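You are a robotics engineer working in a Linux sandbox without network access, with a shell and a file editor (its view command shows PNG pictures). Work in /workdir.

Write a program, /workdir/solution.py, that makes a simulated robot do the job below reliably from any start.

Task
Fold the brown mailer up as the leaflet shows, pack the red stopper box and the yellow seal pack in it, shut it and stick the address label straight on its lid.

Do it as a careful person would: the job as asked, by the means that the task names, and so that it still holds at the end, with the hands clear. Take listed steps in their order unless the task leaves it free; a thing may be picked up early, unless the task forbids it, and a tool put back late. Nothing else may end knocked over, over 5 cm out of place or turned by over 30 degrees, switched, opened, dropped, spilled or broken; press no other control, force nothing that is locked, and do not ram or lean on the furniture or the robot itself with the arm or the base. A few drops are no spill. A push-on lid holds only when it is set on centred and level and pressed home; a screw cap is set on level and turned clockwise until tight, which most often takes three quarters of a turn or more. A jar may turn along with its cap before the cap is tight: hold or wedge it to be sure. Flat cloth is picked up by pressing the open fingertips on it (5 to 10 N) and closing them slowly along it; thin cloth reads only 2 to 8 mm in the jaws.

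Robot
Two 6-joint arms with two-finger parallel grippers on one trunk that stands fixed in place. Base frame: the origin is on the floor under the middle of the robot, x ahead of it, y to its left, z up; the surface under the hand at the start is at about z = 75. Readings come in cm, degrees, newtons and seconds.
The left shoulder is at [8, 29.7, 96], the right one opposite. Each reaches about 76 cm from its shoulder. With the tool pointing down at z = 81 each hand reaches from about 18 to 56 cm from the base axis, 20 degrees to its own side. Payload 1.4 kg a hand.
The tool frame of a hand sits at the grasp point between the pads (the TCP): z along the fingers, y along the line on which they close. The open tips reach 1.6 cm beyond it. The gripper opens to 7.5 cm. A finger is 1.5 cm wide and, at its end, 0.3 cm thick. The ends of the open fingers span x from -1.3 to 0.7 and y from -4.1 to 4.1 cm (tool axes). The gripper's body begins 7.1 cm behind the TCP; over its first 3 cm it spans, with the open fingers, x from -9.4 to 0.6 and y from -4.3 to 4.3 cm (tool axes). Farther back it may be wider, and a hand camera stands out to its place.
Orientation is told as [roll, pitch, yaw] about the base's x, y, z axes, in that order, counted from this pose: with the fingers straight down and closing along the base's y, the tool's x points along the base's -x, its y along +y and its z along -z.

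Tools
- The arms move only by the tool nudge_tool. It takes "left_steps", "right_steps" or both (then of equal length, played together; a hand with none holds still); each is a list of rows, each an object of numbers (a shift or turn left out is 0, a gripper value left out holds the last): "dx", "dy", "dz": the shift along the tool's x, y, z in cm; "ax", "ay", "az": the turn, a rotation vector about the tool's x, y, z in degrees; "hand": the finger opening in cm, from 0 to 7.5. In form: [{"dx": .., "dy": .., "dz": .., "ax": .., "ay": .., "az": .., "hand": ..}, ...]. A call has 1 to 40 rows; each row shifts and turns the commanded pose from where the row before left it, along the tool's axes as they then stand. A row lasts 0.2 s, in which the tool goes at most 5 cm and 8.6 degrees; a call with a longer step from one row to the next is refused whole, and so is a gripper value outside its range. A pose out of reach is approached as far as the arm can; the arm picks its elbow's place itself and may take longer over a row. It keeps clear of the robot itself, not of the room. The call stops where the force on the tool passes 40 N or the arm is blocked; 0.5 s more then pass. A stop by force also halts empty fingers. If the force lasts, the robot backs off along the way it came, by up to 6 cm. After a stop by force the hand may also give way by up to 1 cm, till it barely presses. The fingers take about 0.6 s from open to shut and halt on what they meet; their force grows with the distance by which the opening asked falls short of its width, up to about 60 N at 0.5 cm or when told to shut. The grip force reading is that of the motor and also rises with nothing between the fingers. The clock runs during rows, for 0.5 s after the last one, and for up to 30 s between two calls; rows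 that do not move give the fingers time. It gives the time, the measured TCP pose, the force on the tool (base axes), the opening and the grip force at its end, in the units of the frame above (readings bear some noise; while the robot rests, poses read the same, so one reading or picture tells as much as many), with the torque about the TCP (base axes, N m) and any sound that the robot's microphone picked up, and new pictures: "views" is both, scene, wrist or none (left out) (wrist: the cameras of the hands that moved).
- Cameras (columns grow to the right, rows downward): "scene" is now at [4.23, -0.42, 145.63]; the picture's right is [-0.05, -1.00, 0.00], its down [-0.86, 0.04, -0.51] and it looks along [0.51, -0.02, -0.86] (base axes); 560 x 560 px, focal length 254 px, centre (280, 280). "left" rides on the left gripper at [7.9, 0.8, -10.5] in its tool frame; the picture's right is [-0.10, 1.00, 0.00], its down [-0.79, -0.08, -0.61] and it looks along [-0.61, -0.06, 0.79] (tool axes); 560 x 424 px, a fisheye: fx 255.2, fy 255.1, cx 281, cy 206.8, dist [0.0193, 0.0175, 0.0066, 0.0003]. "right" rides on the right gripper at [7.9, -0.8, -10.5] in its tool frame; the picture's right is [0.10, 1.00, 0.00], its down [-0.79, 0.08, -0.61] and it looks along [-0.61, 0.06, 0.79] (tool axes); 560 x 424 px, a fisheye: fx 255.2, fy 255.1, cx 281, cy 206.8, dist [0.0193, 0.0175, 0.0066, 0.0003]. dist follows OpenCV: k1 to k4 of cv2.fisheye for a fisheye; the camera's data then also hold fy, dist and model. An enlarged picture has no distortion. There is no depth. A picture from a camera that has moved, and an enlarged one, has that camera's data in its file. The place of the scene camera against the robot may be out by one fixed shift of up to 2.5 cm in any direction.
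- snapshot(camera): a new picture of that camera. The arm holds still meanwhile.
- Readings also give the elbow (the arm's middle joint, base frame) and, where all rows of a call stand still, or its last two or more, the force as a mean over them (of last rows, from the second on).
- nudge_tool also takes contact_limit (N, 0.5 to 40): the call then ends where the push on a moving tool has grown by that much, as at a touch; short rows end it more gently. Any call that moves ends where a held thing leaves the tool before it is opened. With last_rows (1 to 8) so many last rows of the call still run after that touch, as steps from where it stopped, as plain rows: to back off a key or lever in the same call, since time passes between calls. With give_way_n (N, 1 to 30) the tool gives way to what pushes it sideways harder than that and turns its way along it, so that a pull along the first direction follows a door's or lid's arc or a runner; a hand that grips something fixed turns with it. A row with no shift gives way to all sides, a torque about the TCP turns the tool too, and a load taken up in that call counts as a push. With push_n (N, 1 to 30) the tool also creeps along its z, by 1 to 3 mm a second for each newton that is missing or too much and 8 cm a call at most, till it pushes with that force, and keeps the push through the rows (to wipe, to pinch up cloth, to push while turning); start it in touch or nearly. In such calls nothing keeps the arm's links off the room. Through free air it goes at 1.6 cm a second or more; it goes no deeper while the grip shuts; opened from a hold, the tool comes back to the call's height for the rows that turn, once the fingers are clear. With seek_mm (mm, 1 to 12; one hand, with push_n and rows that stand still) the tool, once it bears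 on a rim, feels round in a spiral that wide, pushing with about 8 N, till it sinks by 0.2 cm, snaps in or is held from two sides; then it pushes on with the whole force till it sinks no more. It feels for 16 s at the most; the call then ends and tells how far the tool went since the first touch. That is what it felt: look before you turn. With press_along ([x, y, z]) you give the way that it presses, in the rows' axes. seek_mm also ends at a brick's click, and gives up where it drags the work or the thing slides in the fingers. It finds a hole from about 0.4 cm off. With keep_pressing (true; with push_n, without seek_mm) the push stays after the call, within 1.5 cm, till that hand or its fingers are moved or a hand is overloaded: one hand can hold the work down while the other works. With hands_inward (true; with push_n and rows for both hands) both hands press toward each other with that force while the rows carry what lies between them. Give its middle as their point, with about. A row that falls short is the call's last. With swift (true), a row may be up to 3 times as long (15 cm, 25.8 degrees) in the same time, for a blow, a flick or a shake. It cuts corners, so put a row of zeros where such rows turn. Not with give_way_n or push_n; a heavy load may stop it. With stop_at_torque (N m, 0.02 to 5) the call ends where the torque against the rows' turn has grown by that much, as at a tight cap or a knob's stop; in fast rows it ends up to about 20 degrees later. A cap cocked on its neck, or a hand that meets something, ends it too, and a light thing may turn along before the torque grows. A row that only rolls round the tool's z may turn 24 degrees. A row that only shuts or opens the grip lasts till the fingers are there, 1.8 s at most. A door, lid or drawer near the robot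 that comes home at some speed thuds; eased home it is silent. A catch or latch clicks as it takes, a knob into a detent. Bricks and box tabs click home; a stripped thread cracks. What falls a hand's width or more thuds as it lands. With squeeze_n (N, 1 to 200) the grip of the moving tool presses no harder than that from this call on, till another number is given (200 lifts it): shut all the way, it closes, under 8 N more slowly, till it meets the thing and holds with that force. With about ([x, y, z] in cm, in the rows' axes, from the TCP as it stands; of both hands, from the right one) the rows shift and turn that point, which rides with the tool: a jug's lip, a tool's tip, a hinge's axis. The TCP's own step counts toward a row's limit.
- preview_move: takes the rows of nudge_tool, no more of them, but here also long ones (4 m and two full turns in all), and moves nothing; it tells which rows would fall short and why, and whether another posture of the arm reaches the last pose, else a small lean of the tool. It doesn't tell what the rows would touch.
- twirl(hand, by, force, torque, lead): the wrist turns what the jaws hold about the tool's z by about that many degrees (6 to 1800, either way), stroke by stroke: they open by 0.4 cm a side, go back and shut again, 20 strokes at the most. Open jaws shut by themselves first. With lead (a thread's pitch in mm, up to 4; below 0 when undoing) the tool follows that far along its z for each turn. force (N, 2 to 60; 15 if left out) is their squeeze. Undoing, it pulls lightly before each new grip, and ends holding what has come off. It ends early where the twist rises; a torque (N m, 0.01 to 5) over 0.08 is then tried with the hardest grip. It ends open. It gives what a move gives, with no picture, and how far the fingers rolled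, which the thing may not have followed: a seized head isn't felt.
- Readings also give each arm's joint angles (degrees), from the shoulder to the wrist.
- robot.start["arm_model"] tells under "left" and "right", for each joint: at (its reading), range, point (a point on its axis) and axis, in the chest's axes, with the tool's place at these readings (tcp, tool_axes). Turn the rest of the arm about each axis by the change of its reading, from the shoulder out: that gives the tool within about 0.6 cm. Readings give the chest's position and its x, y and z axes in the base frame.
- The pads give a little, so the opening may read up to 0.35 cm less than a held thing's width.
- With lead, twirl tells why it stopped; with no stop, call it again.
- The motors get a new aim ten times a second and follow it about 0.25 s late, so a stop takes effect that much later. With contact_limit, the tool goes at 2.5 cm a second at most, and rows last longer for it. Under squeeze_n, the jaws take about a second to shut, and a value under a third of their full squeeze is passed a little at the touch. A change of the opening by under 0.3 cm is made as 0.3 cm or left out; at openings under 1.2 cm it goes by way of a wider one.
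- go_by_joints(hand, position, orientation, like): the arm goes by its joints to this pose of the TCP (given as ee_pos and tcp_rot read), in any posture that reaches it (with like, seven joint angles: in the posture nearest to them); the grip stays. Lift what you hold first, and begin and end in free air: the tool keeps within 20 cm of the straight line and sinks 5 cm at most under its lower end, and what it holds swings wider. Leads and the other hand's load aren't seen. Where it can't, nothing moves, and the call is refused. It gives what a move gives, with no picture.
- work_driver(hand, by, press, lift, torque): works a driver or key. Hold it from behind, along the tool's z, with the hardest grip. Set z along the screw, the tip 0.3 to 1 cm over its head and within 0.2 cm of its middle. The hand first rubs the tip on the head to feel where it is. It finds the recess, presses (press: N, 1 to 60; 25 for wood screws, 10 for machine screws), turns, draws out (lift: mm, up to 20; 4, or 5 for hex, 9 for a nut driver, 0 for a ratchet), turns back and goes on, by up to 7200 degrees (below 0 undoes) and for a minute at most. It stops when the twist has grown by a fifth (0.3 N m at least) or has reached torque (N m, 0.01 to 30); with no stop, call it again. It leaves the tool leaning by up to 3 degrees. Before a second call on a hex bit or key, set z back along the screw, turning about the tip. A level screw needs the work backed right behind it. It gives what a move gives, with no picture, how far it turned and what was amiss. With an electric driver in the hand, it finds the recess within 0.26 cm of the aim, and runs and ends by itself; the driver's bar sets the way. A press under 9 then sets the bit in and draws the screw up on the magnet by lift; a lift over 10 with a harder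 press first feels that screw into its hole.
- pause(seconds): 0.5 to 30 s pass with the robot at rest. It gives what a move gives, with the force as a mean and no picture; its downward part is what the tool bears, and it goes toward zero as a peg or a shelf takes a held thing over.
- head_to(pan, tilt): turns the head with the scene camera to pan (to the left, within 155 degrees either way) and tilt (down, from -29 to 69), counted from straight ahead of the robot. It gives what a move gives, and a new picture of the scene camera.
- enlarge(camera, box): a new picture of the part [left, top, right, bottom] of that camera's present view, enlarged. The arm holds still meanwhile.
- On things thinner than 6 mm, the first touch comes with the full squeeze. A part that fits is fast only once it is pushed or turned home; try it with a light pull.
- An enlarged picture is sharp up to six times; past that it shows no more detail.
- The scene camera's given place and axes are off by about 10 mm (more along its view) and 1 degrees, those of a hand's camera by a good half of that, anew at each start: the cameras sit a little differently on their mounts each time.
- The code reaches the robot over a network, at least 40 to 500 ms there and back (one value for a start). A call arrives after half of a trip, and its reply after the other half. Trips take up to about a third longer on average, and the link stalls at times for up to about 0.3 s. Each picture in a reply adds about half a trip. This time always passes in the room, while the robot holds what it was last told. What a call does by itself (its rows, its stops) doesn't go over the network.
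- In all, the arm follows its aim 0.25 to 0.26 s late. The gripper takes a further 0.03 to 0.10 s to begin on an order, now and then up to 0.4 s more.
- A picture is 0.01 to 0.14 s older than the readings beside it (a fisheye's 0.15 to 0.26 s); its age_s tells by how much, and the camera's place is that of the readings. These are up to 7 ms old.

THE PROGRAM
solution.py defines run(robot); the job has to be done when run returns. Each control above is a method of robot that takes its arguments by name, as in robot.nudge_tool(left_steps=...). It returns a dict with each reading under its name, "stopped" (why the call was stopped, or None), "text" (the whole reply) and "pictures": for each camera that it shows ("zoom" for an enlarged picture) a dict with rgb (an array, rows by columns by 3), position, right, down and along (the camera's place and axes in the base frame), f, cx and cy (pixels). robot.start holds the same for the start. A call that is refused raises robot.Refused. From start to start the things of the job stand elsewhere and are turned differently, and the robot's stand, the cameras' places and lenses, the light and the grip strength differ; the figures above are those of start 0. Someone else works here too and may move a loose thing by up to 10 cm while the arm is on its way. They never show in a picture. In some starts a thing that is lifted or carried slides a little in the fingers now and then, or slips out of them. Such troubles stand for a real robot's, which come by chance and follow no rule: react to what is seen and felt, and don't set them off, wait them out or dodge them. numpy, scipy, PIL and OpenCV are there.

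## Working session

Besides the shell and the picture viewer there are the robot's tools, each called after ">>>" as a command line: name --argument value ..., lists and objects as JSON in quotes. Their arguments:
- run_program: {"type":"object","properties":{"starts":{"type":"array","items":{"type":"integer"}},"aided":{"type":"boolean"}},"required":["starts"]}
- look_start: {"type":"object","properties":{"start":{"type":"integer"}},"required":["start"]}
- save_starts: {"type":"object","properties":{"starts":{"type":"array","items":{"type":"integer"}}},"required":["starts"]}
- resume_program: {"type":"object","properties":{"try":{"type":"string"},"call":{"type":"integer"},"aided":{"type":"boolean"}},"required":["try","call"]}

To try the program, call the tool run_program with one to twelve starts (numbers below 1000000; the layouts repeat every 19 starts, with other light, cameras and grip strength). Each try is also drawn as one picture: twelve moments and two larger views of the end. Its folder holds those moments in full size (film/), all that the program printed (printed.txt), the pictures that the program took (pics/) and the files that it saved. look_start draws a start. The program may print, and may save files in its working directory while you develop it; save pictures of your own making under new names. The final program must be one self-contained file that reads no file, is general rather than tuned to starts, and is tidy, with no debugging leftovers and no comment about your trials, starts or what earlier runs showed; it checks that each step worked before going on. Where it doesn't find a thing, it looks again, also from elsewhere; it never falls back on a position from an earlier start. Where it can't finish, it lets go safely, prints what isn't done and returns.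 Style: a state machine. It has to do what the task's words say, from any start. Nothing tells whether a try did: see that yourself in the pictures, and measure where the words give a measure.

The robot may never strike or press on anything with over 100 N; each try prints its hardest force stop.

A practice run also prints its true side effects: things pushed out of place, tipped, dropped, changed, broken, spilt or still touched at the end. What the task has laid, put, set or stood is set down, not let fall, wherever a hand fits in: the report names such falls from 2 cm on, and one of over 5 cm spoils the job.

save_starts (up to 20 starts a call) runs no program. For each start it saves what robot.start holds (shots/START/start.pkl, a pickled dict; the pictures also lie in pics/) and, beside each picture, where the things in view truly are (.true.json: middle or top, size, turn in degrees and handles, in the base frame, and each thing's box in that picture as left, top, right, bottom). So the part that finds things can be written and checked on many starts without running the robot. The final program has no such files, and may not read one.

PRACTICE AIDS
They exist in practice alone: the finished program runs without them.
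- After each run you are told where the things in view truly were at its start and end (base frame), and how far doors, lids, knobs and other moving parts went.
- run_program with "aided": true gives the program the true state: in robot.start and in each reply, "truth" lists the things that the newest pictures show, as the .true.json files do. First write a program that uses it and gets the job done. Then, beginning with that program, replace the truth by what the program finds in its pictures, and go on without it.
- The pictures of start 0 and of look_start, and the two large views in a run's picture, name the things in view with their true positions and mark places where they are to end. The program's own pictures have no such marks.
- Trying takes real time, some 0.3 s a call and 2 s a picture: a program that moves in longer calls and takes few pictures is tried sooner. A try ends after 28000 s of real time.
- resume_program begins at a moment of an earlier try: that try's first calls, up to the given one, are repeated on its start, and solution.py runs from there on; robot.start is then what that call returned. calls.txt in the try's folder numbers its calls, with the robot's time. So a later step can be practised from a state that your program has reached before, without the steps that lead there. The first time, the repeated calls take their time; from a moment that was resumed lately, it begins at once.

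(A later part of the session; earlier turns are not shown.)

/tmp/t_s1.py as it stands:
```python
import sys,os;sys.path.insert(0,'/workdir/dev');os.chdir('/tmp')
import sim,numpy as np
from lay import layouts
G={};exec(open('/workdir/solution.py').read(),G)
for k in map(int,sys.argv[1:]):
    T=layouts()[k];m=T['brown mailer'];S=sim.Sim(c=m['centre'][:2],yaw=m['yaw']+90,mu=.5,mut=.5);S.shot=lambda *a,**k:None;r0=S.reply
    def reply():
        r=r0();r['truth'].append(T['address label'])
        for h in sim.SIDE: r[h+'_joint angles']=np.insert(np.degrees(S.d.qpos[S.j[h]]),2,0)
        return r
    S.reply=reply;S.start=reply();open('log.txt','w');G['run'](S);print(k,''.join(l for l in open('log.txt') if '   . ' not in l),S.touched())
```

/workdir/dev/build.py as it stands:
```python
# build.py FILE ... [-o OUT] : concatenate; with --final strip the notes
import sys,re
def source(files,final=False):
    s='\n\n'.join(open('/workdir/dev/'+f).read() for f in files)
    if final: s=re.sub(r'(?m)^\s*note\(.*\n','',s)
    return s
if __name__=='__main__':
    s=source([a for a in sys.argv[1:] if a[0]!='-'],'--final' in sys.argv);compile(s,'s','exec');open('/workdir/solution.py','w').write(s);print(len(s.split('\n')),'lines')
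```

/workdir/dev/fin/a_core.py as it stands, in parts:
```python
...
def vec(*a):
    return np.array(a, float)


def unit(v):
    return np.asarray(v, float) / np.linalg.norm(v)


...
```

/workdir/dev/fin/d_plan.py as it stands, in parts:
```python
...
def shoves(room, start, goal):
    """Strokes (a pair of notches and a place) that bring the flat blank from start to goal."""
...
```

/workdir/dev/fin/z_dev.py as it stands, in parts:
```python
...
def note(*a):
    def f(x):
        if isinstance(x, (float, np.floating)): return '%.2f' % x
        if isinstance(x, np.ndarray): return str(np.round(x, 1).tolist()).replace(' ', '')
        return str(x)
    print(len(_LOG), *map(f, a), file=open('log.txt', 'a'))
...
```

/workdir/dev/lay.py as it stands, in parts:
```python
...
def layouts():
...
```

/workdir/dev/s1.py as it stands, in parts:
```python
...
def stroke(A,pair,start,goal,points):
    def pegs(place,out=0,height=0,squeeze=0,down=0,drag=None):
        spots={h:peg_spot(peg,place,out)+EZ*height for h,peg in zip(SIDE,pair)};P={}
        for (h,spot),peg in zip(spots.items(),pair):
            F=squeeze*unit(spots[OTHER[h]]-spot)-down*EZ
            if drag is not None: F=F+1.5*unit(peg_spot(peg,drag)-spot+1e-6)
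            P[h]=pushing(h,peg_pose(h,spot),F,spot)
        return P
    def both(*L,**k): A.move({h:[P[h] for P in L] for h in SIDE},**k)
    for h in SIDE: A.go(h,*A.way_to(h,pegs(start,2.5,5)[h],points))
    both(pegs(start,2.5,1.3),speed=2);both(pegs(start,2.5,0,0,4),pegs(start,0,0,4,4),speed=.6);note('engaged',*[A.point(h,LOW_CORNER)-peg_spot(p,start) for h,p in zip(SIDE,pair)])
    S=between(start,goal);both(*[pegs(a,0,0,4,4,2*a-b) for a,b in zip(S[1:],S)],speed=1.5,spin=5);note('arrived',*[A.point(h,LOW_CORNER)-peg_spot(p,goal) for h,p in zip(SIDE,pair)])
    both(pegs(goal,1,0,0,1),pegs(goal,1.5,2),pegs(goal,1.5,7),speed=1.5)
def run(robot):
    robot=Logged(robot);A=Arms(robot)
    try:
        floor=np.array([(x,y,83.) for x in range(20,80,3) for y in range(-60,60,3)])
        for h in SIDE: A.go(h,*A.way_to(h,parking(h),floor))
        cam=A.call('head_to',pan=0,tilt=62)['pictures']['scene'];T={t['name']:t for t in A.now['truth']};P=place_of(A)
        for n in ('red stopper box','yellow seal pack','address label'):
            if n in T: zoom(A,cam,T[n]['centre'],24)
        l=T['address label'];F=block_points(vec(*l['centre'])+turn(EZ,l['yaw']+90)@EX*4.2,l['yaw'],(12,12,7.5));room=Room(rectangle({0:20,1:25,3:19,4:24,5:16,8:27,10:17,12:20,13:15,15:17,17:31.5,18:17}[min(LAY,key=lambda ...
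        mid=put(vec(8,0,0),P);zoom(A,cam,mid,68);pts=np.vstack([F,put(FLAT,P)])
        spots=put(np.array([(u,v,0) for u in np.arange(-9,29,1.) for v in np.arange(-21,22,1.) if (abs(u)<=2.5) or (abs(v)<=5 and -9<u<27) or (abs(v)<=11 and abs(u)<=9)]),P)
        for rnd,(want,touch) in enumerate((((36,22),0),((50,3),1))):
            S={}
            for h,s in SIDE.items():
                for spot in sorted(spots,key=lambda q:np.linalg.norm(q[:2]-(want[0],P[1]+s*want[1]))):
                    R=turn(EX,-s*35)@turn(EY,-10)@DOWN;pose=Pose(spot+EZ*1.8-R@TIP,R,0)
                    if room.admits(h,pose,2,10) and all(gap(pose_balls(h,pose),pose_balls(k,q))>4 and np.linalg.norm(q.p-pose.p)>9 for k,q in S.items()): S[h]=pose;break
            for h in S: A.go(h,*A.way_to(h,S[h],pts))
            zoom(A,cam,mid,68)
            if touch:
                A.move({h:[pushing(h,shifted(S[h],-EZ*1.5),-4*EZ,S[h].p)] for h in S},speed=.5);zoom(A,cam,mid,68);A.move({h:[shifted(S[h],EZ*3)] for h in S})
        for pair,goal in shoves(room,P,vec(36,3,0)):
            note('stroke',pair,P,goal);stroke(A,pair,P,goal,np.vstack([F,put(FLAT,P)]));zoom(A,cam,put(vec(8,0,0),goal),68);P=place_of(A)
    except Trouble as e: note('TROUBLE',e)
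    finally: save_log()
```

```bash
cd /workdir/dev; python - <<'E'
s=open('s1.py').read()
s=s.replace("1.5*unit(peg_spot","2.2*unit(peg_spot").replace("both(pegs(start,2.5,0,0,4),pegs(start,0,0,4,4),speed=.6)","both(pegs(start,2.5,0,0,5),pegs(start,0,0,3.5,5),speed=.6)").replace("pegs(a,0,0,4,4,2*a-b)","pegs(a,0,0,1,5.5,2*a-b)").replace("speed=1.5,spin=5);note('arrived'","speed=1.2,spin=5);note('arrived'")
s=s.replace("""        for pair,goal in shoves(room,P,vec(36,3,0)):
""","""        for i in range(4):
            if np.abs((P-vec(36,3,0))/vec(2,2,5)).max()<1: break
            pair,goal=shoves(room,P,vec(36,3,0))[0]
""")
open('s1.py','w').write(s)
E
cat > mk1.py <<'E'
from build import source
from lay import layouts
L=layouts();w=lambda a:(a+180)%360-180
s=source(['fin/a_core.py','fin/c_arms.py','fin/d_plan.py','fin/z_dev.py','s1.py'])+'\nLAY={%s}\n'%','.join('%d:vec(%g,%g,%g)'%(k,*L[k]['brown mailer']['centre'][:2],w(L[k]['brown mailer']['yaw']+90)) for k in (0,1,3,4,5,8,10,12,13,15,17,18))
open('../solution.py','w').write(s)
E
python mk1.py; (python /tmp/t_s1.py 12 17 > /tmp/o1 2>&1 &) ; cd /tmp; mkdir -p w2; sed 's#os.chdir(./tmp.)#os.chdir("/tmp/w2")#' /tmp/t_s1.py > /tmp/t_s2.py; python /tmp/t_s2.py 3 15 4 | cut -c1-200; sleep 5; cut -c1-200 /tmp/o1
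```

```text
3 4   T M [44.3,1.6,75.1] -112 0; addres [55.5,-36.0,82.5] -22.0 0
8 route left 4 0
9 route right 4 0
14 stroke (('front', 1), ('back', -1)) [44.3,1.6,-112.0] [36.0,3.0,0.0]
18 engaged [0.5,1.0,-0.1] [-0.0,-0.5,0.0]
19 arrived [0.8,0.4,0.1] [-0.1,-0.6,0.0]
21   T M [36.8,2.9,75.1] -2 0
 blank|left fingera 5, blank|right fingera 5, left fingera|table 35, right fingera|table 7, right fingera|right_outer_wall 8, left fingera|left_front_ear 7, right fingera|right_back_ear 9, left finger
15 25   T M [39.4,16.7,75.1] 29 0; addres [36.4,-29.4,82.5] -5.0 0
29 route left 4 0
30 route right 4 0
35 stroke (('back', 1), ('front', -1)) [39.4,16.7,29.0] [36.0,3.0,0.0]
39 engaged [0.8,0.5,0.0] [-0.5,-0.4,-0.0]
40 arrived [0.3,0.7,0.0] [0.2,0.3,0.0]
42   T M [36.9,3.5,75.1] 0 0
 blank|right fingera 5, back_wall|left fingera 5, right fingera|table 27, left fingera|table 18, left fingera|left_back_ear 9, right fingera|right_outer_wall 6, right fingera|right_front_ear 4, left f
4 46   T M [43.2,5.2,75.1] -7 0; addres [57.6,-19.5,82.5] -35.0 0
50 route left 4 0
51 route right 4 0
56 stroke (('wing', 1), ('front', -1)) [43.2,5.2,-7.0] [34.0,7.5,14.2]
60 engaged [-0.5,0.5,-0.0] [0.2,0.2,0.0]
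61 arrived [0.6,-1.0,0.2] [1.0,0.6,-0.0]
63   T M [38.2,7.7,75.1] 5 0
63 stroke (('back', 1), ('front', -1)) [38.2,7.7,5.0] [36.0,3.0,0.0]
67 engaged [1.0,0.2,0.0] [-0.5,-0.2,0.0]
68 arrived [0.6,0.6,0.0] [0.2,0.3,0.0]
70   T M [36.9,3.5,75.1] -1 0
 back_wall|right fingera 5, blank|left fingera 5, left fingera|table 16, right fingera|table 16, right fingera|right_outer_wall 7, right fingera|right_front_ear 4, left fingera|left_back_ear 12, left 
12 4   T M [43.9,-4.7,75.1] -129 0; addres [50.8,-35.2,82.5] 9.0 0
8 route left 4 0
9 route right 4 0
14 stroke (('wing', -1), ('wing', 1)) [43.9,-4.7,-129.0] [43.5,7.0,-122.1]
14 route left 4 0
18 engaged [-0.1,-0.3,-0.0] [0.2,-0.5,-0.0]
19 arrived [0.5,-0.8,0.0] [0.0,-0.4,0.1]
21   T M [43.4,6.5,75.1] -119 0
21 stroke (('front', 1), ('wing', -1)) [43.4,6.5,-119.0] [36.0,3.0,0.0]
21 route left 4 0
25 engaged [0.5,0.5,-0.1] [-0.3,0.1,0.0]
27 arrived [2.1,-1.0,0.0] [-1.7,-0.5,0.2]
29   T M [39.7,3.8,75.1] -37 0
29 stroke (('front', 1), ('back', -1)) [39.7,3.8,-37.0] [36.0,3.0,0.0]
33 engaged [-0.5,0.7,0.0] [0.4,-0.9,0.0]
34 arrived [0.5,0.7,0.1] [-0.0,-0.7,0.0]
36   T M [36.2,3.0,75.1] -3 0
 blank|left fingera 5, blank|right fingera 5, left fingera|table 23, right fingera|table 18, left fingera|right_lid_wing 5, left_lid_wing|right fingera 4, left_back_ear|right fingera 11, left fingera|
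17 40   T M [41.4,-2.8,75.1] 9 0; addres [59.4,-33.2,82.5] -17.0 0
44 route left 4 0
45 route right 4 0
50 stroke (('wing', 1), ('wing', -1)) [41.4,-2.8,9.0] [36.0,3.0,0.0]
54 engaged [0.0,0.1,0.0] [-0.1,-0.4,-0.0]
55 arrived [0.1,-0.9,-0.0] [0.7,0.2,0.1]
57   T M [36.8,1.3,75.1] 1 0
 back_wall|left fingera 6, blank|right fingera 5, right fingera|table 20, left fingera|table 17, left fingera|left_lid_wing 5, right fingera|right_lid_wing 6, right fingera|right_back_ear 6, back_wall
```

>>> run_program --starts '[190,191,193,194,195,198,200,202,203,205,207,208]' --aided true

```text
start 190: the program crashed; ended at 7 s after 4 calls; force stops 0; side effects: none; picture: runs/032_start190/film.png
truly, at the start (base frame, cm): brown mailer middle [40.1, 8.4, 75.1], turned -108.0 degrees; red stopper box middle [49.1, 37.3, 76.4], turned -15.0 degrees; brown mailer inside top [40.5, 8.3, 75.3], turned -108.0 degrees; yellow seal pack middle [61.5, 29.9, 75.9], turned -156.0 degrees; address label middle [45.8, -37.6, 82.5], turned -66.0 degrees; brown mailer right front ear middle [27.2, -0.3, 75.1], turned to -0.0 degrees (shut 90.0, open 0.0); brown mailer right outer wall middle [36.0, -4.3, 75.1], turned to 0.0 degrees (shut 90.0, open 0.0); brown mailer right wall top middle [34.8, -8.0, 75.1], turned to 0.0 degrees (shut 90.0, open 0.0); brown mailer right inner wall middle [33.6, -11.7, 75.1], turned to 0.0 degrees (shut 90.0, open 0.0); brown mailer front wall middle [31.0, 11.4, 75.1], turned to 0.0 degrees (shut 90.0, open 0.0); brown mailer right back ear middle [45.4, -6.2, 75.1], turned to 0.0 degrees (shut 90.0, open 0.0); brown mailer back wall middle [49.4, 5.4, 75.1], turned to -0.0 degrees (shut 90.0, open 0.0); brown mailer left front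 ear middle [34.9, 23.0, 75.1], turned to -0.0 degrees (shut 90.0, open 0.0); brown mailer right lid wing middle [54.9, -8.4, 75.1], turned to 0.0 degrees (shut 90.0, open 0.0); brown mailer left outer wall middle [44.3, 21.1, 75.1], turned to 0.0 degrees (shut 90.0, open 0.0); brown mailer lid middle [58.4, 2.4, 75.1], turned to -0.0 degrees (shut 90.0, open 0.0)
truly, at the end (base frame, cm): brown mailer middle [40.1, 8.4, 75.1], turned -108.0 degrees; red stopper box middle [49.1, 37.3, 76.4], turned -15.0 degrees; brown mailer inside top [40.5, 8.3, 75.3], turned -108.0 degrees; yellow seal pack middle [61.5, 29.9, 75.9], turned -156.0 degrees; address label middle [45.8, -37.6, 82.5], turned -66.0 degrees; brown mailer left front ear middle [34.9, 23.0, 75.1], turned to -0.0 degrees (shut 90.0, open 0.0); label feeder middle [49.5, -36.0, 78.7], turned -66.0 degrees; brown mailer left inner wall middle [46.7, 28.5, 75.1], turned to 0.0 degrees (shut 90.0, open 0.0); brown mailer left wall top middle [45.5, 24.8, 75.1], turned to 0.0 degrees (shut 90.0, open 0.0); brown mailer left outer wall middle [44.3, 21.1, 75.1], turned to 0.0 degrees (shut 90.0, open 0.0); red scrap tray middle [46.5, -57.0, 76.7], turned -90.0 degrees; brown mailer front wall middle [31.0, 11.4, 75.1], turned to 0.0 degrees (shut 90.0, open 0.0); brown mailer right inner wall middle [33.6, -11.7, 75.1], turned to 0.0 degrees (shut 90.0, open 0.0); brown mailer right wall top middle [34.8, -8.0, 75.1], turned to 0.0 degrees (shut 90.0, open 0.0)
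truly, parts that move: brown mailer right front ear turns from 90 (shut) to 0 (open) degrees: -0 at the start, -0 to -0 on the way, -0 at the end; brown mailer right outer wall turns from 90 (shut) to 0 (open) degrees: 0 at the start, 0 to 0 on the way, 0 at the end; brown mailer right wall top turns from 90 (shut) to 0 (open) degrees: 0 at the start, 0 to 0 on the way, 0 at the end; brown mailer right inner wall turns from 90 (shut) to 0 (open) degrees: 0 at the start, 0 to 0 on the way, 0 at the end; brown mailer front wall turns from 90 (shut) to 0 (open) degrees: 0 at the start, 0 to 0 on the way, 0 at the end; brown mailer right back ear turns from 90 (shut) to 0 (open) degrees: 0 at the start, 0 to 0 on the way, 0 at the end; brown mailer back wall turns from 90 (shut) to 0 (open) degrees: -0 at the start, -0 to -0 on the way, -0 at the end; brown mailer left front ear turns from 90 (shut) to 0 (open) degrees: -0 at the start, -0 to -0 on the way, -0 at the end
Traceback (most recent call last):
  File "solution.py", line 615, in run
    if n in T: zoom(A,cam,T[n]['centre'],24)
               ~~~~^^^^^^^^^^^^^^^^^^^^^^^^^
  File "solution.py", line 592, in zoom
    return A.call('enlarge',camera='scene',box=[int(u-k),int(v-k),int(u-k)+int(2*k),int(v-k)+int(2*k)])
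           ~~~~~~^^^^^^^^^^^^^^^^^^^^^^^^^^^^^^^^^^^^^^^^^^^^^^^^^^^^^^^^^^^^^^^^^^^^^^^^^^^^^^^^^^^^^^
  File "solution.py", line 304, in call
    reply = getattr(self.robot, name)(**arguments)
  File "solution.py", line 581, in call
    v = round(t['now']) if 'now' in t else '%s %s %s' % (str(t['centre']).replace(' ', ''), t['yaw'] + (90 if n in ('', 'address label') else 0), t['tilt'])
                                                             ~^^^^^^^^^^
KeyError: 'centre'

start 191: the program crashed; ended at 8 s after 4 calls; force stops 0; side effects: none; picture: runs/032_start191/film.png
truly, at the start (base frame, cm): brown mailer middle [42.8, 10.3, 75.1], turned -58.0 degrees; red stopper box middle [39.3, 44.2, 76.4], turned 102.0 degrees; brown mailer inside top [43.1, 10.5, 75.3], turned -58.0 degrees; yellow seal pack middle [56.3, 44.5, 75.9], turned 173.0 degrees; address label middle [57.1, -29.1, 82.5], turned -114.0 degrees; brown mailer front wall middle [34.6, 5.2, 75.1], turned to 0.0 degrees (shut 90.0, open 0.0); brown mailer right front ear middle [41.2, -5.1, 75.1], turned to -0.0 degrees (shut 90.0, open 0.0); brown mailer left front ear middle [28.2, 15.6, 75.1], turned to -0.0 degrees (shut 90.0, open 0.0); brown mailer right outer wall middle [49.9, -1.0, 75.1], turned to 0.0 degrees (shut 90.0, open 0.0); brown mailer right wall top middle [52.0, -4.3, 75.1], turned to 0.0 degrees (shut 90.0, open 0.0); brown mailer left outer wall middle [35.7, 21.7, 75.1], turned to 0.0 degrees (shut 90.0, open 0.0); brown mailer left inner wall middle [31.6, 28.2, 75.1], turned to 0.0 degrees (shut 90.0, open 0.0); brown mailer right inner wall middle [54.0, -7.6, 75.1], turned to 0.0 degrees (shut 90.0, open 0.0); brown mailer left wall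 top middle [33.6, 25.0, 75.1], turned to 0.0 degrees (shut 90.0, open 0.0); brown mailer back wall middle [51.0, 15.5, 75.1], turned to -0.0 degrees (shut 90.0, open 0.0); brown mailer right back ear middle [57.4, 5.0, 75.1], turned to 0.0 degrees (shut 90.0, open 0.0)
truly, at the end (base frame, cm): brown mailer middle [42.8, 10.3, 75.1], turned -58.0 degrees; red stopper box middle [39.3, 44.2, 76.4], turned 102.0 degrees; brown mailer inside top [43.1, 10.5, 75.3], turned -58.0 degrees; yellow seal pack middle [56.3, 44.5, 75.9], turned 173.0 degrees; address label middle [57.1, -29.1, 82.5], turned -114.0 degrees; brown mailer left inner wall middle [31.6, 28.2, 75.1], turned to 0.0 degrees (shut 90.0, open 0.0); brown mailer left wall top middle [33.6, 25.0, 75.1], turned to 0.0 degrees (shut 90.0, open 0.0); brown mailer left outer wall middle [35.7, 21.7, 75.1], turned to 0.0 degrees (shut 90.0, open 0.0); brown mailer left front ear middle [28.2, 15.6, 75.1], turned to -0.0 degrees (shut 90.0, open 0.0); brown mailer left back ear middle [44.4, 25.8, 75.1], turned to 0.0 degrees (shut 90.0, open 0.0); red scrap tray middle [51.5, -52.0, 76.7], turned -90.0 degrees; brown mailer left lid wing middle [53.1, 30.2, 75.1], turned to 0.0 degrees (shut 90.0, open 0.0); brown mailer front wall middle [34.6, 5.2, 75.1], turned to 0.0 degrees (shut 90.0, open 0.0); brown mailer back wall middle [51.0, 15.5, 75.1], turned to -0.0 degrees (shut 90.0, open 0.0)
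truly, parts that move: brown mailer front wall turns from 90 (shut) to 0 (open) degrees: 0 at the start, 0 to 0 on the way, 0 at the end; brown mailer right front ear turns from 90 (shut) to 0 (open) degrees: -0 at the start, -0 to -0 on the way, -0 at the end; brown mailer left front ear turns from 90 (shut) to 0 (open) degrees: -0 at the start, -0 to -0 on the way, -0 at the end; brown mailer right outer wall turns from 90 (shut) to 0 (open) degrees: 0 at the start, 0 to 0 on the way, 0 at the end; brown mailer right wall top turns from 90 (shut) to 0 (open) degrees: 0 at the start, 0 to 0 on the way, 0 at the end; brown mailer left outer wall turns from 90 (shut) to 0 (open) degrees: 0 at the start, 0 to 0 on the way, 0 at the end; brown mailer left inner wall turns from 90 (shut) to 0 (open) degrees: 0 at the start, 0 to 0 on the way, 0 at the end; brown mailer right inner wall turns from 90 (shut) to 0 (open) degrees: 0 at the start, 0 to 0 on the way, 0 at the end
Traceback (most recent call last):
  File "solution.py", line 615, in run
    if n in T: zoom(A,cam,T[n]['centre'],24)
               ~~~~^^^^^^^^^^^^^^^^^^^^^^^^^
  File "solution.py", line 592, in zoom
    return A.call('enlarge',camera='scene',box=[int(u-k),int(v-k),int(u-k)+int(2*k),int(v-k)+int(2*k)])
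           ~~~~~~^^^^^^^^^^^^^^^^^^^^^^^^^^^^^^^^^^^^^^^^^^^^^^^^^^^^^^^^^^^^^^^^^^^^^^^^^^^^^^^^^^^^^^
  File "solution.py", line 304, in call
    reply = getattr(self.robot, name)(**arguments)
  File "solution.py", line 581, in call
    v = round(t['now']) if 'now' in t else '%s %s %s' % (str(t['centre']).replace(' ', ''), t['yaw'] + (90 if n in ('', 'address label') else 0), t['tilt'])
                                                             ~^^^^^^^^^^
KeyError: 'centre'

start 193: the program crashed; ended at 9 s after 4 calls; force stops 0; side effects: none; picture: runs/032_start193/film.png
truly, at the start (base frame, cm): brown mailer middle [44.3, 1.6, 75.1], turned 158.0 degrees; red stopper box middle [55.6, 21.3, 76.4], turned -169.0 degrees; brown mailer inside top [44.1, 1.2, 75.3], turned 158.0 degrees; yellow seal pack middle [39.7, 36.7, 75.9], turned 28.0 degrees; address label middle [55.5, -36.0, 82.5], turned -112.0 degrees; brown mailer right lid wing middle [26.5, -12.0, 75.1], turned to 0.0 degrees (shut 90.0, open 0.0); brown mailer right back ear middle [29.3, -2.7, 75.1], turned to 0.0 degrees (shut 90.0, open 0.0); brown mailer back wall middle [40.6, -7.4, 75.1], turned to -0.0 degrees (shut 90.0, open 0.0); brown mailer lid middle [37.0, -16.2, 75.1], turned to -0.0 degrees (shut 90.0, open 0.0); brown mailer right outer wall middle [31.8, 6.6, 75.1], turned to 0.0 degrees (shut 90.0, open 0.0); brown mailer tuck flap middle [33.6, -24.7, 75.1], turned to -0.0 degrees (shut 90.0, open 0.0); brown mailer right front ear middle [36.5, 15.1, 75.1], turned to -0.0 degrees (shut 90.0, open 0.0); brown mailer right inner wall middle [24.7, 9.5, 75.1], turned to 0.0 degrees (shut 90.0, open 0.0); brown mailer right wall top middle [28.2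, 8.1, 75.1], turned to 0.0 degrees (shut 90.0, open 0.0); brown mailer left lid wing middle [47.5, -20.5, 75.1], turned to 0.0 degrees (shut 90.0, open 0.0); brown mailer left back ear middle [52.0, -11.9, 75.1], turned to 0.0 degrees (shut 90.0, open 0.0)
truly, at the end (base frame, cm): brown mailer middle [44.3, 1.6, 75.1], turned 158.0 degrees; red stopper box middle [55.6, 21.3, 76.4], turned -169.0 degrees; brown mailer inside top [44.1, 1.2, 75.3], turned 158.0 degrees; yellow seal pack middle [39.7, 36.7, 75.9], turned 28.0 degrees; address label middle [55.5, -36.0, 82.5], turned -112.0 degrees; brown mailer tuck flap middle [33.6, -24.7, 75.1], turned to -0.0 degrees (shut 90.0, open 0.0); brown mailer lid middle [37.0, -16.2, 75.1], turned to -0.0 degrees (shut 90.0, open 0.0); brown mailer right lid wing middle [26.5, -12.0, 75.1], turned to 0.0 degrees (shut 90.0, open 0.0); brown mailer right front ear middle [36.5, 15.1, 75.1], turned to -0.0 degrees (shut 90.0, open 0.0); brown mailer right inner wall middle [24.7, 9.5, 75.1], turned to 0.0 degrees (shut 90.0, open 0.0); brown mailer left lid wing middle [47.5, -20.5, 75.1], turned to 0.0 degrees (shut 90.0, open 0.0); red scrap tray middle [46.5, -62.0, 76.7], turned -90.0 degrees; brown mailer right wall top middle [28.2, 8.1, 75.1], turned to 0.0 degrees (shut 90.0, open 0.0); brown mailer right outer wall middle [31.8, 6.6, 75.1], turned to 0.0 degrees (shut 90.0, open 0.0); label feeder middle [59.2, -37.4, 78.7], turned -112.0 degrees
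truly, parts that move: brown mailer right lid wing turns from 90 (shut) to 0 (open) degrees: 0 at the start, 0 to 0 on the way, 0 at the end; brown mailer right back ear turns from 90 (shut) to 0 (open) degrees: 0 at the start, 0 to 0 on the way, 0 at the end; brown mailer back wall turns from 90 (shut) to 0 (open) degrees: -0 at the start, -0 to -0 on the way, -0 at the end; brown mailer lid turns from 90 (shut) to 0 (open) degrees: -0 at the start, -0 to -0 on the way, -0 at the end; brown mailer right outer wall turns from 90 (shut) to 0 (open) degrees: 0 at the start, 0 to 0 on the way, 0 at the end; brown mailer tuck flap turns from 90 (shut) to 0 (open) degrees: -0 at the start, -0 to -0 on the way, -0 at the end; brown mailer right front ear turns from 90 (shut) to 0 (open) degrees: -0 at the start, -0 to -0 on the way, -0 at the end; brown mailer right inner wall turns from 90 (shut) to 0 (open) degrees: 0 at the start, 0 to 0 on the way, 0 at the end
Traceback (most recent call last):
  File "solution.py", line 615, in run
    if n in T: zoom(A,cam,T[n]['centre'],24)
               ~~~~^^^^^^^^^^^^^^^^^^^^^^^^^
  File "solution.py", line 592, in zoom
    return A.call('enlarge',camera='scene',box=[int(u-k),int(v-k),int(u-k)+int(2*k),int(v-k)+int(2*k)])
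           ~~~~~~^^^^^^^^^^^^^^^^^^^^^^^^^^^^^^^^^^^^^^^^^^^^^^^^^^^^^^^^^^^^^^^^^^^^^^^^^^^^^^^^^^^^^^
  File "solution.py", line 304, in call
    reply = getattr(self.robot, name)(**arguments)
  File "solution.py", line 581, in call
    v = round(t['now']) if 'now' in t else '%s %s %s' % (str(t['centre']).replace(' ', ''), t['yaw'] + (90 if n in ('', 'address label') else 0), t['tilt'])
                                                             ~^^^^^^^^^^
KeyError: 'centre'

start 194: the program crashed; ended at 6 s after 4 calls; force stops 0; side effects: none; picture: runs/032_start194/film.png
truly, at the start (base frame, cm): brown mailer middle [43.2, 5.2, 75.1], turned -97.0 degrees; red stopper box middle [40.1, 37.0, 76.4], turned -24.0 degrees; brown mailer inside top [43.6, 5.2, 75.3], turned -97.0 degrees; yellow seal pack middle [55.2, 39.0, 75.9], turned 68.0 degrees; address label middle [57.6, -19.5, 82.5], turned -125.0 degrees; brown mailer right front ear middle [32.3, -5.8, 75.1], turned to -0.0 degrees (shut 90.0, open 0.0); brown mailer right outer wall middle [41.7, -8.1, 75.1], turned to 0.0 degrees (shut 90.0, open 0.0); brown mailer right wall top middle [41.2, -11.9, 75.1], turned to 0.0 degrees (shut 90.0, open 0.0); brown mailer front wall middle [33.6, 6.3, 75.1], turned to 0.0 degrees (shut 90.0, open 0.0); brown mailer right inner wall middle [40.8, -15.7, 75.1], turned to 0.0 degrees (shut 90.0, open 0.0); brown mailer right back ear middle [51.3, -8.1, 75.1], turned to 0.0 degrees (shut 90.0, open 0.0); brown mailer left front ear middle [35.2, 18.5, 75.1], turned to -0.0 degrees (shut 90.0, open 0.0); brown mailer back wall middle [52.9, 4.1, 75.1], turned to -0.0 degrees (shut 90.0, open 0.0); brown mailer left outer wall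 middle [44.8, 18.5, 75.1], turned to 0.0 degrees (shut 90.0, open 0.0); brown mailer right lid wing middle [61.1, -8.3, 75.1], turned to 0.0 degrees (shut 90.0, open 0.0); brown mailer left wall top middle [45.3, 22.4, 75.1], turned to 0.0 degrees (shut 90.0, open 0.0)
truly, at the end (base frame, cm): brown mailer middle [43.2, 5.2, 75.1], turned -97.0 degrees; red stopper box middle [40.1, 37.0, 76.4], turned -24.0 degrees; brown mailer inside top [43.6, 5.2, 75.3], turned -97.0 degrees; yellow seal pack middle [55.2, 39.0, 75.9], turned 68.0 degrees; address label middle [57.6, -19.5, 82.5], turned -125.0 degrees; brown mailer left front ear middle [35.2, 18.5, 75.1], turned to -0.0 degrees (shut 90.0, open 0.0); brown mailer left inner wall middle [45.7, 26.2, 75.1], turned to 0.0 degrees (shut 90.0, open 0.0); brown mailer right inner wall middle [40.8, -15.7, 75.1], turned to 0.0 degrees (shut 90.0, open 0.0); brown mailer left wall top middle [45.3, 22.4, 75.1], turned to 0.0 degrees (shut 90.0, open 0.0); red scrap tray middle [51.5, -52.0, 76.7], turned -90.0 degrees; brown mailer left outer wall middle [44.8, 18.5, 75.1], turned to 0.0 degrees (shut 90.0, open 0.0); brown mailer right wall top middle [41.2, -11.9, 75.1], turned to 0.0 degrees (shut 90.0, open 0.0); brown mailer right front ear middle [32.3, -5.8, 75.1], turned to -0.0 degrees (shut 90.0, open 0.0); brown mailer right outer wall middle [41.7, -8.1, 75.1], turned to 0.0 degrees (shut 90.0, open 0.0); brown mailer front wall middle [33.6, 6.3, 75.1], turned to 0.0 degrees (shut 90.0, open 0.0)
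truly, parts that move: brown mailer right front ear turns from 90 (shut) to 0 (open) degrees: -0 at the start, -0 to -0 on the way, -0 at the end; brown mailer right outer wall turns from 90 (shut) to 0 (open) degrees: 0 at the start, 0 to 0 on the way, 0 at the end; brown mailer right wall top turns from 90 (shut) to 0 (open) degrees: 0 at the start, 0 to 0 on the way, 0 at the end; brown mailer front wall turns from 90 (shut) to 0 (open) degrees: 0 at the start, 0 to 0 on the way, 0 at the end; brown mailer right inner wall turns from 90 (shut) to 0 (open) degrees: 0 at the start, 0 to 0 on the way, 0 at the end; brown mailer right back ear turns from 90 (shut) to 0 (open) degrees: 0 at the start, 0 to 0 on the way, 0 at the end; brown mailer left front ear turns from 90 (shut) to 0 (open) degrees: -0 at the start, -0 to -0 on the way, -0 at the end; brown mailer back wall turns from 90 (shut) to 0 (open) degrees: -0 at the start, -0 to -0 on the way, -0 at the end
Traceback (most recent call last):
  File "solution.py", line 615, in run
    if n in T: zoom(A,cam,T[n]['centre'],24)
               ~~~~^^^^^^^^^^^^^^^^^^^^^^^^^
  File "solution.py", line 592, in zoom
    return A.call('enlarge',camera='scene',box=[int(u-k),int(v-k),int(u-k)+int(2*k),int(v-k)+int(2*k)])
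           ~~~~~~^^^^^^^^^^^^^^^^^^^^^^^^^^^^^^^^^^^^^^^^^^^^^^^^^^^^^^^^^^^^^^^^^^^^^^^^^^^^^^^^^^^^^^
  File "solution.py", line 304, in call
    reply = getattr(self.robot, name)(**arguments)
  File "solution.py", line 581, in call
    v = round(t['now']) if 'now' in t else '%s %s %s' % (str(t['centre']).replace(' ', ''), t['yaw'] + (90 if n in ('', 'address label') else 0), t['tilt'])
                                                             ~^^^^^^^^^^
KeyError: 'centre'

start 195: the program crashed; ended at 8 s after 4 calls; force stops 0; side effects: none; picture: runs/032_start195/film.png
truly, at the start (base frame, cm): brown mailer middle [26.0, -8.1, 75.1], turned -108.0 degrees; red stopper box middle [47.2, 12.9, 76.4], turned -14.0 degrees; brown mailer inside top [26.3, -8.2, 75.3], turned -108.0 degrees; yellow seal pack middle [35.5, 28.3, 75.9], turned -163.0 degrees; address label middle [40.5, -40.8, 82.5], turned -73.0 degrees; brown mailer left inner wall middle [32.6, 11.9, 75.1], turned to 0.0 degrees (shut 90.0, open 0.0); brown mailer left wall top middle [31.4, 8.3, 75.1], turned to 0.0 degrees (shut 90.0, open 0.0); brown mailer left outer wall middle [30.2, 4.6, 75.1], turned to 0.0 degrees (shut 90.0, open 0.0); brown mailer left front ear middle [20.8, 6.5, 75.1], turned to -0.0 degrees (shut 90.0, open 0.0); brown mailer left back ear middle [38.9, 0.5, 75.1], turned to 0.0 degrees (shut 90.0, open 0.0); brown mailer back wall middle [35.2, -11.2, 75.1], turned to -0.0 degrees (shut 90.0, open 0.0); brown mailer right back ear middle [31.2, -22.8, 75.1], turned to 0.0 degrees (shut 90.0, open 0.0); brown mailer right outer wall middle [21.7, -20.8, 75.1], turned to 0.0 degrees (shut 90.0, open 0.0); brown mailer lid middle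 [44.2, -14.2, 75.1], turned to -0.0 degrees (shut 90.0, open 0.0); brown mailer right wall top middle [20.5, -24.5, 75.1], turned to 0.0 degrees (shut 90.0, open 0.0); brown mailer right lid wing middle [40.7, -25.0, 75.1], turned to 0.0 degrees (shut 90.0, open 0.0)
truly, at the end (base frame, cm): brown mailer middle [26.0, -8.1, 75.1], turned -108.0 degrees; red stopper box middle [47.2, 12.9, 76.4], turned -14.0 degrees; brown mailer inside top [26.3, -8.2, 75.3], turned -108.0 degrees; yellow seal pack middle [35.5, 28.3, 75.9], turned -163.0 degrees; address label middle [40.5, -40.8, 82.5], turned -73.0 degrees; brown mailer right inner wall middle [19.3, -28.1, 75.1], turned to 0.0 degrees (shut 90.0, open 0.0); brown mailer right wall top middle [20.5, -24.5, 75.1], turned to 0.0 degrees (shut 90.0, open 0.0); label feeder middle [44.4, -39.6, 78.7], turned -73.0 degrees; brown mailer right outer wall middle [21.7, -20.8, 75.1], turned to 0.0 degrees (shut 90.0, open 0.0); brown mailer right back ear middle [31.2, -22.8, 75.1], turned to 0.0 degrees (shut 90.0, open 0.0); brown mailer right lid wing middle [40.7, -25.0, 75.1], turned to 0.0 degrees (shut 90.0, open 0.0); brown mailer right front ear middle [13.0, -16.7, 75.1], turned to -0.0 degrees (shut 90.0, open 0.0); brown mailer left inner wall middle [32.6, 11.9, 75.1], turned to 0.0 degrees (shut 90.0, open 0.0); red scrap tray middle [41.5, -67.0, 76.7], turned -90.0 degrees; brown mailer back wall middle [35.2, -11.2, 75.1], turned to -0.0 degrees (shut 90.0, open 0.0); brown mailer left wall top middle [31.4, 8.3, 75.1], turned to 0.0 degrees (shut 90.0, open 0.0)
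truly, parts that move: brown mailer left inner wall turns from 90 (shut) to 0 (open) degrees: 0 at the start, 0 to 0 on the way, 0 at the end; brown mailer left wall top turns from 90 (shut) to 0 (open) degrees: 0 at the start, 0 to 0 on the way, 0 at the end; brown mailer left outer wall turns from 90 (shut) to 0 (open) degrees: 0 at the start, 0 to 0 on the way, 0 at the end; brown mailer left front ear turns from 90 (shut) to 0 (open) degrees: -0 at the start, -0 to -0 on the way, -0 at the end; brown mailer left back ear turns from 90 (shut) to 0 (open) degrees: 0 at the start, 0 to 0 on the way, 0 at the end; brown mailer back wall turns from 90 (shut) to 0 (open) degrees: -0 at the start, -0 to -0 on the way, -0 at the end; brown mailer right back ear turns from 90 (shut) to 0 (open) degrees: 0 at the start, 0 to 0 on the way, 0 at the end; brown mailer right outer wall turns from 90 (shut) to 0 (open) degrees: 0 at the start, 0 to 0 on the way, 0 at the end
Traceback (most recent call last):
  File "solution.py", line 615, in run
    if n in T: zoom(A,cam,T[n]['centre'],24)
               ~~~~^^^^^^^^^^^^^^^^^^^^^^^^^
  File "solution.py", line 592, in zoom
    return A.call('enlarge',camera='scene',box=[int(u-k),int(v-k),int(u-k)+int(2*k),int(v-k)+int(2*k)])
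           ~~~~~~^^^^^^^^^^^^^^^^^^^^^^^^^^^^^^^^^^^^^^^^^^^^^^^^^^^^^^^^^^^^^^^^^^^^^^^^^^^^^^^^^^^^^^
  File "solution.py", line 304, in call
    reply = getattr(self.robot, name)(**arguments)
  File "solution.py", line 581, in call
    v = round(t['now']) if 'now' in t else '%s %s %s' % (str(t['centre']).replace(' ', ''), t['yaw'] + (90 if n in ('', 'address label') else 0), t['tilt'])
                                                             ~^^^^^^^^^^
KeyError: 'centre'

start 198: the program crashed; ended at 9 s after 4 calls; force stops 0; side effects: none; picture: runs/032_start198/film.png
truly, at the start (base frame, cm): brown mailer middle [43.3, -5.8, 75.1], turned -43.0 degrees; red stopper box middle [46.4, 30.1, 76.4], turned -48.0 degrees; brown mailer inside top [43.6, -5.5, 75.3], turned -43.0 degrees; yellow seal pack middle [63.4, 29.9, 75.9], turned -147.0 degrees; address label middle [45.5, -36.3, 82.5], turned -80.0 degrees; brown mailer left inner wall middle [27.8, 8.5, 75.1], turned to 0.0 degrees (shut 90.0, open 0.0); brown mailer left wall top middle [30.6, 5.9, 75.1], turned to 0.0 degrees (shut 90.0, open 0.0); brown mailer front wall middle [36.8, -12.9, 75.1], turned to 0.0 degrees (shut 90.0, open 0.0); brown mailer left front ear middle [27.8, -4.5, 75.1], turned to -0.0 degrees (shut 90.0, open 0.0); brown mailer left outer wall middle [33.5, 3.3, 75.1], turned to 0.0 degrees (shut 90.0, open 0.0); brown mailer left back ear middle [40.8, 9.5, 75.1], turned to 0.0 degrees (shut 90.0, open 0.0); brown mailer left lid wing middle [48.1, 16.0, 75.1], turned to 0.0 degrees (shut 90.0, open 0.0); brown mailer right front ear middle [45.8, -21.2, 75.1], turned to -0.0 degrees (shut 90.0, open 0.0); brown mailer back wall middle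 [49.9, 1.3, 75.1], turned to -0.0 degrees (shut 90.0, open 0.0); brown mailer right outer wall middle [53.2, -14.9, 75.1], turned to 0.0 degrees (shut 90.0, open 0.0); brown mailer lid middle [56.4, 8.3, 75.1], turned to -0.0 degrees (shut 90.0, open 0.0)
truly, at the end (base frame, cm): brown mailer middle [43.3, -5.8, 75.1], turned -43.0 degrees; red stopper box middle [46.4, 30.1, 76.4], turned -48.0 degrees; brown mailer inside top [43.6, -5.5, 75.3], turned -43.0 degrees; yellow seal pack middle [63.4, 29.9, 75.9], turned -147.0 degrees; address label middle [45.5, -36.3, 82.5], turned -80.0 degrees; label feeder middle [49.5, -35.5, 78.7], turned -80.0 degrees; brown mailer right front ear middle [45.8, -21.2, 75.1], turned to -0.0 degrees (shut 90.0, open 0.0); brown mailer front wall middle [36.8, -12.9, 75.1], turned to 0.0 degrees (shut 90.0, open 0.0); brown mailer left inner wall middle [27.8, 8.5, 75.1], turned to 0.0 degrees (shut 90.0, open 0.0); brown mailer left wall top middle [30.6, 5.9, 75.1], turned to 0.0 degrees (shut 90.0, open 0.0); brown mailer left lid wing middle [48.1, 16.0, 75.1], turned to 0.0 degrees (shut 90.0, open 0.0); red scrap tray middle [51.5, -62.0, 76.7], turned -90.0 degrees; brown mailer left front ear middle [27.8, -4.5, 75.1], turned to -0.0 degrees (shut 90.0, open 0.0); brown mailer left back ear middle [40.8, 9.5, 75.1], turned to 0.0 degrees (shut 90.0, open 0.0)
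truly, parts that move: brown mailer left inner wall turns from 90 (shut) to 0 (open) degrees: 0 at the start, 0 to 0 on the way, 0 at the end; brown mailer left wall top turns from 90 (shut) to 0 (open) degrees: 0 at the start, 0 to 0 on the way, 0 at the end; brown mailer front wall turns from 90 (shut) to 0 (open) degrees: 0 at the start, 0 to 0 on the way, 0 at the end; brown mailer left front ear turns from 90 (shut) to 0 (open) degrees: -0 at the start, -0 to -0 on the way, -0 at the end; brown mailer left outer wall turns from 90 (shut) to 0 (open) degrees: 0 at the start, 0 to 0 on the way, 0 at the end; brown mailer left back ear turns from 90 (shut) to 0 (open) degrees: 0 at the start, 0 to 0 on the way, 0 at the end; brown mailer left lid wing turns from 90 (shut) to 0 (open) degrees: 0 at the start, 0 to 0 on the way, 0 at the end; brown mailer right front ear turns from 90 (shut) to 0 (open) degrees: -0 at the start, -0 to -0 on the way, -0 at the end
Traceback (most recent call last):
  File "solution.py", line 615, in run
    if n in T: zoom(A,cam,T[n]['centre'],24)
               ~~~~^^^^^^^^^^^^^^^^^^^^^^^^^
  File "solution.py", line 592, in zoom
    return A.call('enlarge',camera='scene',box=[int(u-k),int(v-k),int(u-k)+int(2*k),int(v-k)+int(2*k)])
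           ~~~~~~^^^^^^^^^^^^^^^^^^^^^^^^^^^^^^^^^^^^^^^^^^^^^^^^^^^^^^^^^^^^^^^^^^^^^^^^^^^^^^^^^^^^^^
  File "solution.py", line 304, in call
    reply = getattr(self.robot, name)(**arguments)
  File "solution.py", line 581, in call
    v = round(t['now']) if 'now' in t else '%s %s %s' % (str(t['centre']).replace(' ', ''), t['yaw'] + (90 if n in ('', 'address label') else 0), t['tilt'])
                                                             ~^^^^^^^^^^
KeyError: 'centre'

start 200: the program crashed; ended at 8 s after 4 calls; force stops 0; side effects: none; picture: runs/032_start200/film.png
truly, at the start (base frame, cm): brown mailer middle [37.4, -9.9, 75.1], turned -82.0 degrees; red stopper box middle [47.5, 13.5, 76.4], turned 151.0 degrees; brown mailer inside top [37.8, -9.9, 75.3], turned -82.0 degrees; yellow seal pack middle [43.4, 25.2, 75.9], turned 5.0 degrees; address label middle [46.9, -43.0, 82.5], turned -115.0 degrees; brown mailer right front ear middle [29.7, -23.4, 75.1], turned to -0.0 degrees (shut 90.0, open 0.0); brown mailer right outer wall middle [39.3, -23.2, 75.1], turned to 0.0 degrees (shut 90.0, open 0.0); brown mailer right wall top middle [39.9, -27.0, 75.1], turned to 0.0 degrees (shut 90.0, open 0.0); brown mailer front wall middle [27.9, -11.3, 75.1], turned to 0.0 degrees (shut 90.0, open 0.0); brown mailer right inner wall middle [40.4, -30.8, 75.1], turned to 0.0 degrees (shut 90.0, open 0.0); brown mailer left front ear middle [26.2, 0.9, 75.1], turned to -0.0 degrees (shut 90.0, open 0.0); brown mailer right back ear middle [48.6, -20.7, 75.1], turned to 0.0 degrees (shut 90.0, open 0.0); brown mailer left wall top middle [35.0, 7.2, 75.1], turned to 0.0 degrees (shut 90.0, open 0.0); brown mailer left inner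 wall middle [34.5, 11.0, 75.1], turned to 0.0 degrees (shut 90.0, open 0.0); brown mailer left outer wall middle [35.6, 3.3, 75.1], turned to 0.0 degrees (shut 90.0, open 0.0); brown mailer back wall middle [47.1, -8.6, 75.1], turned to -0.0 degrees (shut 90.0, open 0.0)
truly, at the end (base frame, cm): brown mailer middle [37.4, -9.9, 75.1], turned -82.0 degrees; red stopper box middle [47.5, 13.5, 76.4], turned 151.0 degrees; brown mailer inside top [37.8, -9.9, 75.3], turned -82.0 degrees; yellow seal pack middle [43.4, 25.2, 75.9], turned 5.0 degrees; address label middle [46.9, -43.0, 82.5], turned -115.0 degrees; brown mailer right front ear middle [29.7, -23.4, 75.1], turned to -0.0 degrees (shut 90.0, open 0.0); brown mailer right inner wall middle [40.4, -30.8, 75.1], turned to 0.0 degrees (shut 90.0, open 0.0); brown mailer right wall top middle [39.9, -27.0, 75.1], turned to 0.0 degrees (shut 90.0, open 0.0); brown mailer right outer wall middle [39.3, -23.2, 75.1], turned to 0.0 degrees (shut 90.0, open 0.0); label feeder middle [50.6, -44.7, 78.7], turned -115.0 degrees; brown mailer front wall middle [27.9, -11.3, 75.1], turned to 0.0 degrees (shut 90.0, open 0.0); brown mailer left inner wall middle [34.5, 11.0, 75.1], turned to 0.0 degrees (shut 90.0, open 0.0); brown mailer right back ear middle [48.6, -20.7, 75.1], turned to 0.0 degrees (shut 90.0, open 0.0); brown mailer left wall top middle [35.0, 7.2, 75.1], turned to 0.0 degrees (shut 90.0, open 0.0)
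truly, parts that move: brown mailer right front ear turns from 90 (shut) to 0 (open) degrees: -0 at the start, -0 to -0 on the way, -0 at the end; brown mailer right outer wall turns from 90 (shut) to 0 (open) degrees: 0 at the start, 0 to 0 on the way, 0 at the end; brown mailer right wall top turns from 90 (shut) to 0 (open) degrees: 0 at the start, 0 to 0 on the way, 0 at the end; brown mailer front wall turns from 90 (shut) to 0 (open) degrees: 0 at the start, 0 to 0 on the way, 0 at the end; brown mailer right inner wall turns from 90 (shut) to 0 (open) degrees: 0 at the start, 0 to 0 on the way, 0 at the end; brown mailer left front ear turns from 90 (shut) to 0 (open) degrees: -0 at the start, -0 to -0 on the way, -0 at the end; brown mailer right back ear turns from 90 (shut) to 0 (open) degrees: 0 at the start, 0 to 0 on the way, 0 at the end; brown mailer left wall top turns from 90 (shut) to 0 (open) degrees: 0 at the start, 0 to 0 on the way, 0 at the end
Traceback (most recent call last):
  File "solution.py", line 615, in run
    if n in T: zoom(A,cam,T[n]['centre'],24)
               ~~~~^^^^^^^^^^^^^^^^^^^^^^^^^
  File "solution.py", line 592, in zoom
    return A.call('enlarge',camera='scene',box=[int(u-k),int(v-k),int(u-k)+int(2*k),int(v-k)+int(2*k)])
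           ~~~~~~^^^^^^^^^^^^^^^^^^^^^^^^^^^^^^^^^^^^^^^^^^^^^^^^^^^^^^^^^^^^^^^^^^^^^^^^^^^^^^^^^^^^^^
  File "solution.py", line 304, in call
    reply = getattr(self.robot, name)(**arguments)
  File "solution.py", line 581, in call
    v = round(t['now']) if 'now' in t else '%s %s %s' % (str(t['centre']).replace(' ', ''), t['yaw'] + (90 if n in ('', 'address label') else 0), t['tilt'])
                                                             ~^^^^^^^^^^
KeyError: 'centre'

start 202: the program crashed; ended at 6 s after 4 calls; force stops 0; side effects: none; picture: runs/032_start202/film.png
truly, at the start (base frame, cm): brown mailer middle [43.9, -4.7, 75.1], turned 141.0 degrees; red stopper box middle [39.8, 24.2, 76.4], turned 167.0 degrees; brown mailer inside top [43.7, -5.0, 75.3], turned 141.0 degrees; yellow seal pack middle [62.0, 17.2, 75.9], turned -81.0 degrees; address label middle [50.8, -35.2, 82.5], turned -81.0 degrees; brown mailer lid middle [31.7, -19.5, 75.1], turned to -0.0 degrees (shut 90.0, open 0.0); brown mailer right lid wing middle [22.9, -12.3, 75.1], turned to 0.0 degrees (shut 90.0, open 0.0); brown mailer back wall middle [37.8, -12.2, 75.1], turned to -0.0 degrees (shut 90.0, open 0.0); brown mailer right back ear middle [28.4, -4.3, 75.1], turned to 0.0 degrees (shut 90.0, open 0.0); brown mailer tuck flap middle [25.9, -26.6, 75.1], turned to -0.0 degrees (shut 90.0, open 0.0); brown mailer left lid wing middle [40.5, -26.8, 75.1], turned to 0.0 degrees (shut 90.0, open 0.0); brown mailer left back ear middle [47.3, -19.9, 75.1], turned to 0.0 degrees (shut 90.0, open 0.0); brown mailer right outer wall middle [33.6, 3.8, 75.1], turned to 0.0 degrees (shut 90.0, open 0.0); brown mailer right wall top middle [30.6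, 6.3, 75.1], turned to 0.0 degrees (shut 90.0, open 0.0); brown mailer right inner wall middle [27.6, 8.7, 75.1], turned to 0.0 degrees (shut 90.0, open 0.0); brown mailer left outer wall middle [54.3, -13.2, 75.1], turned to 0.0 degrees (shut 90.0, open 0.0)
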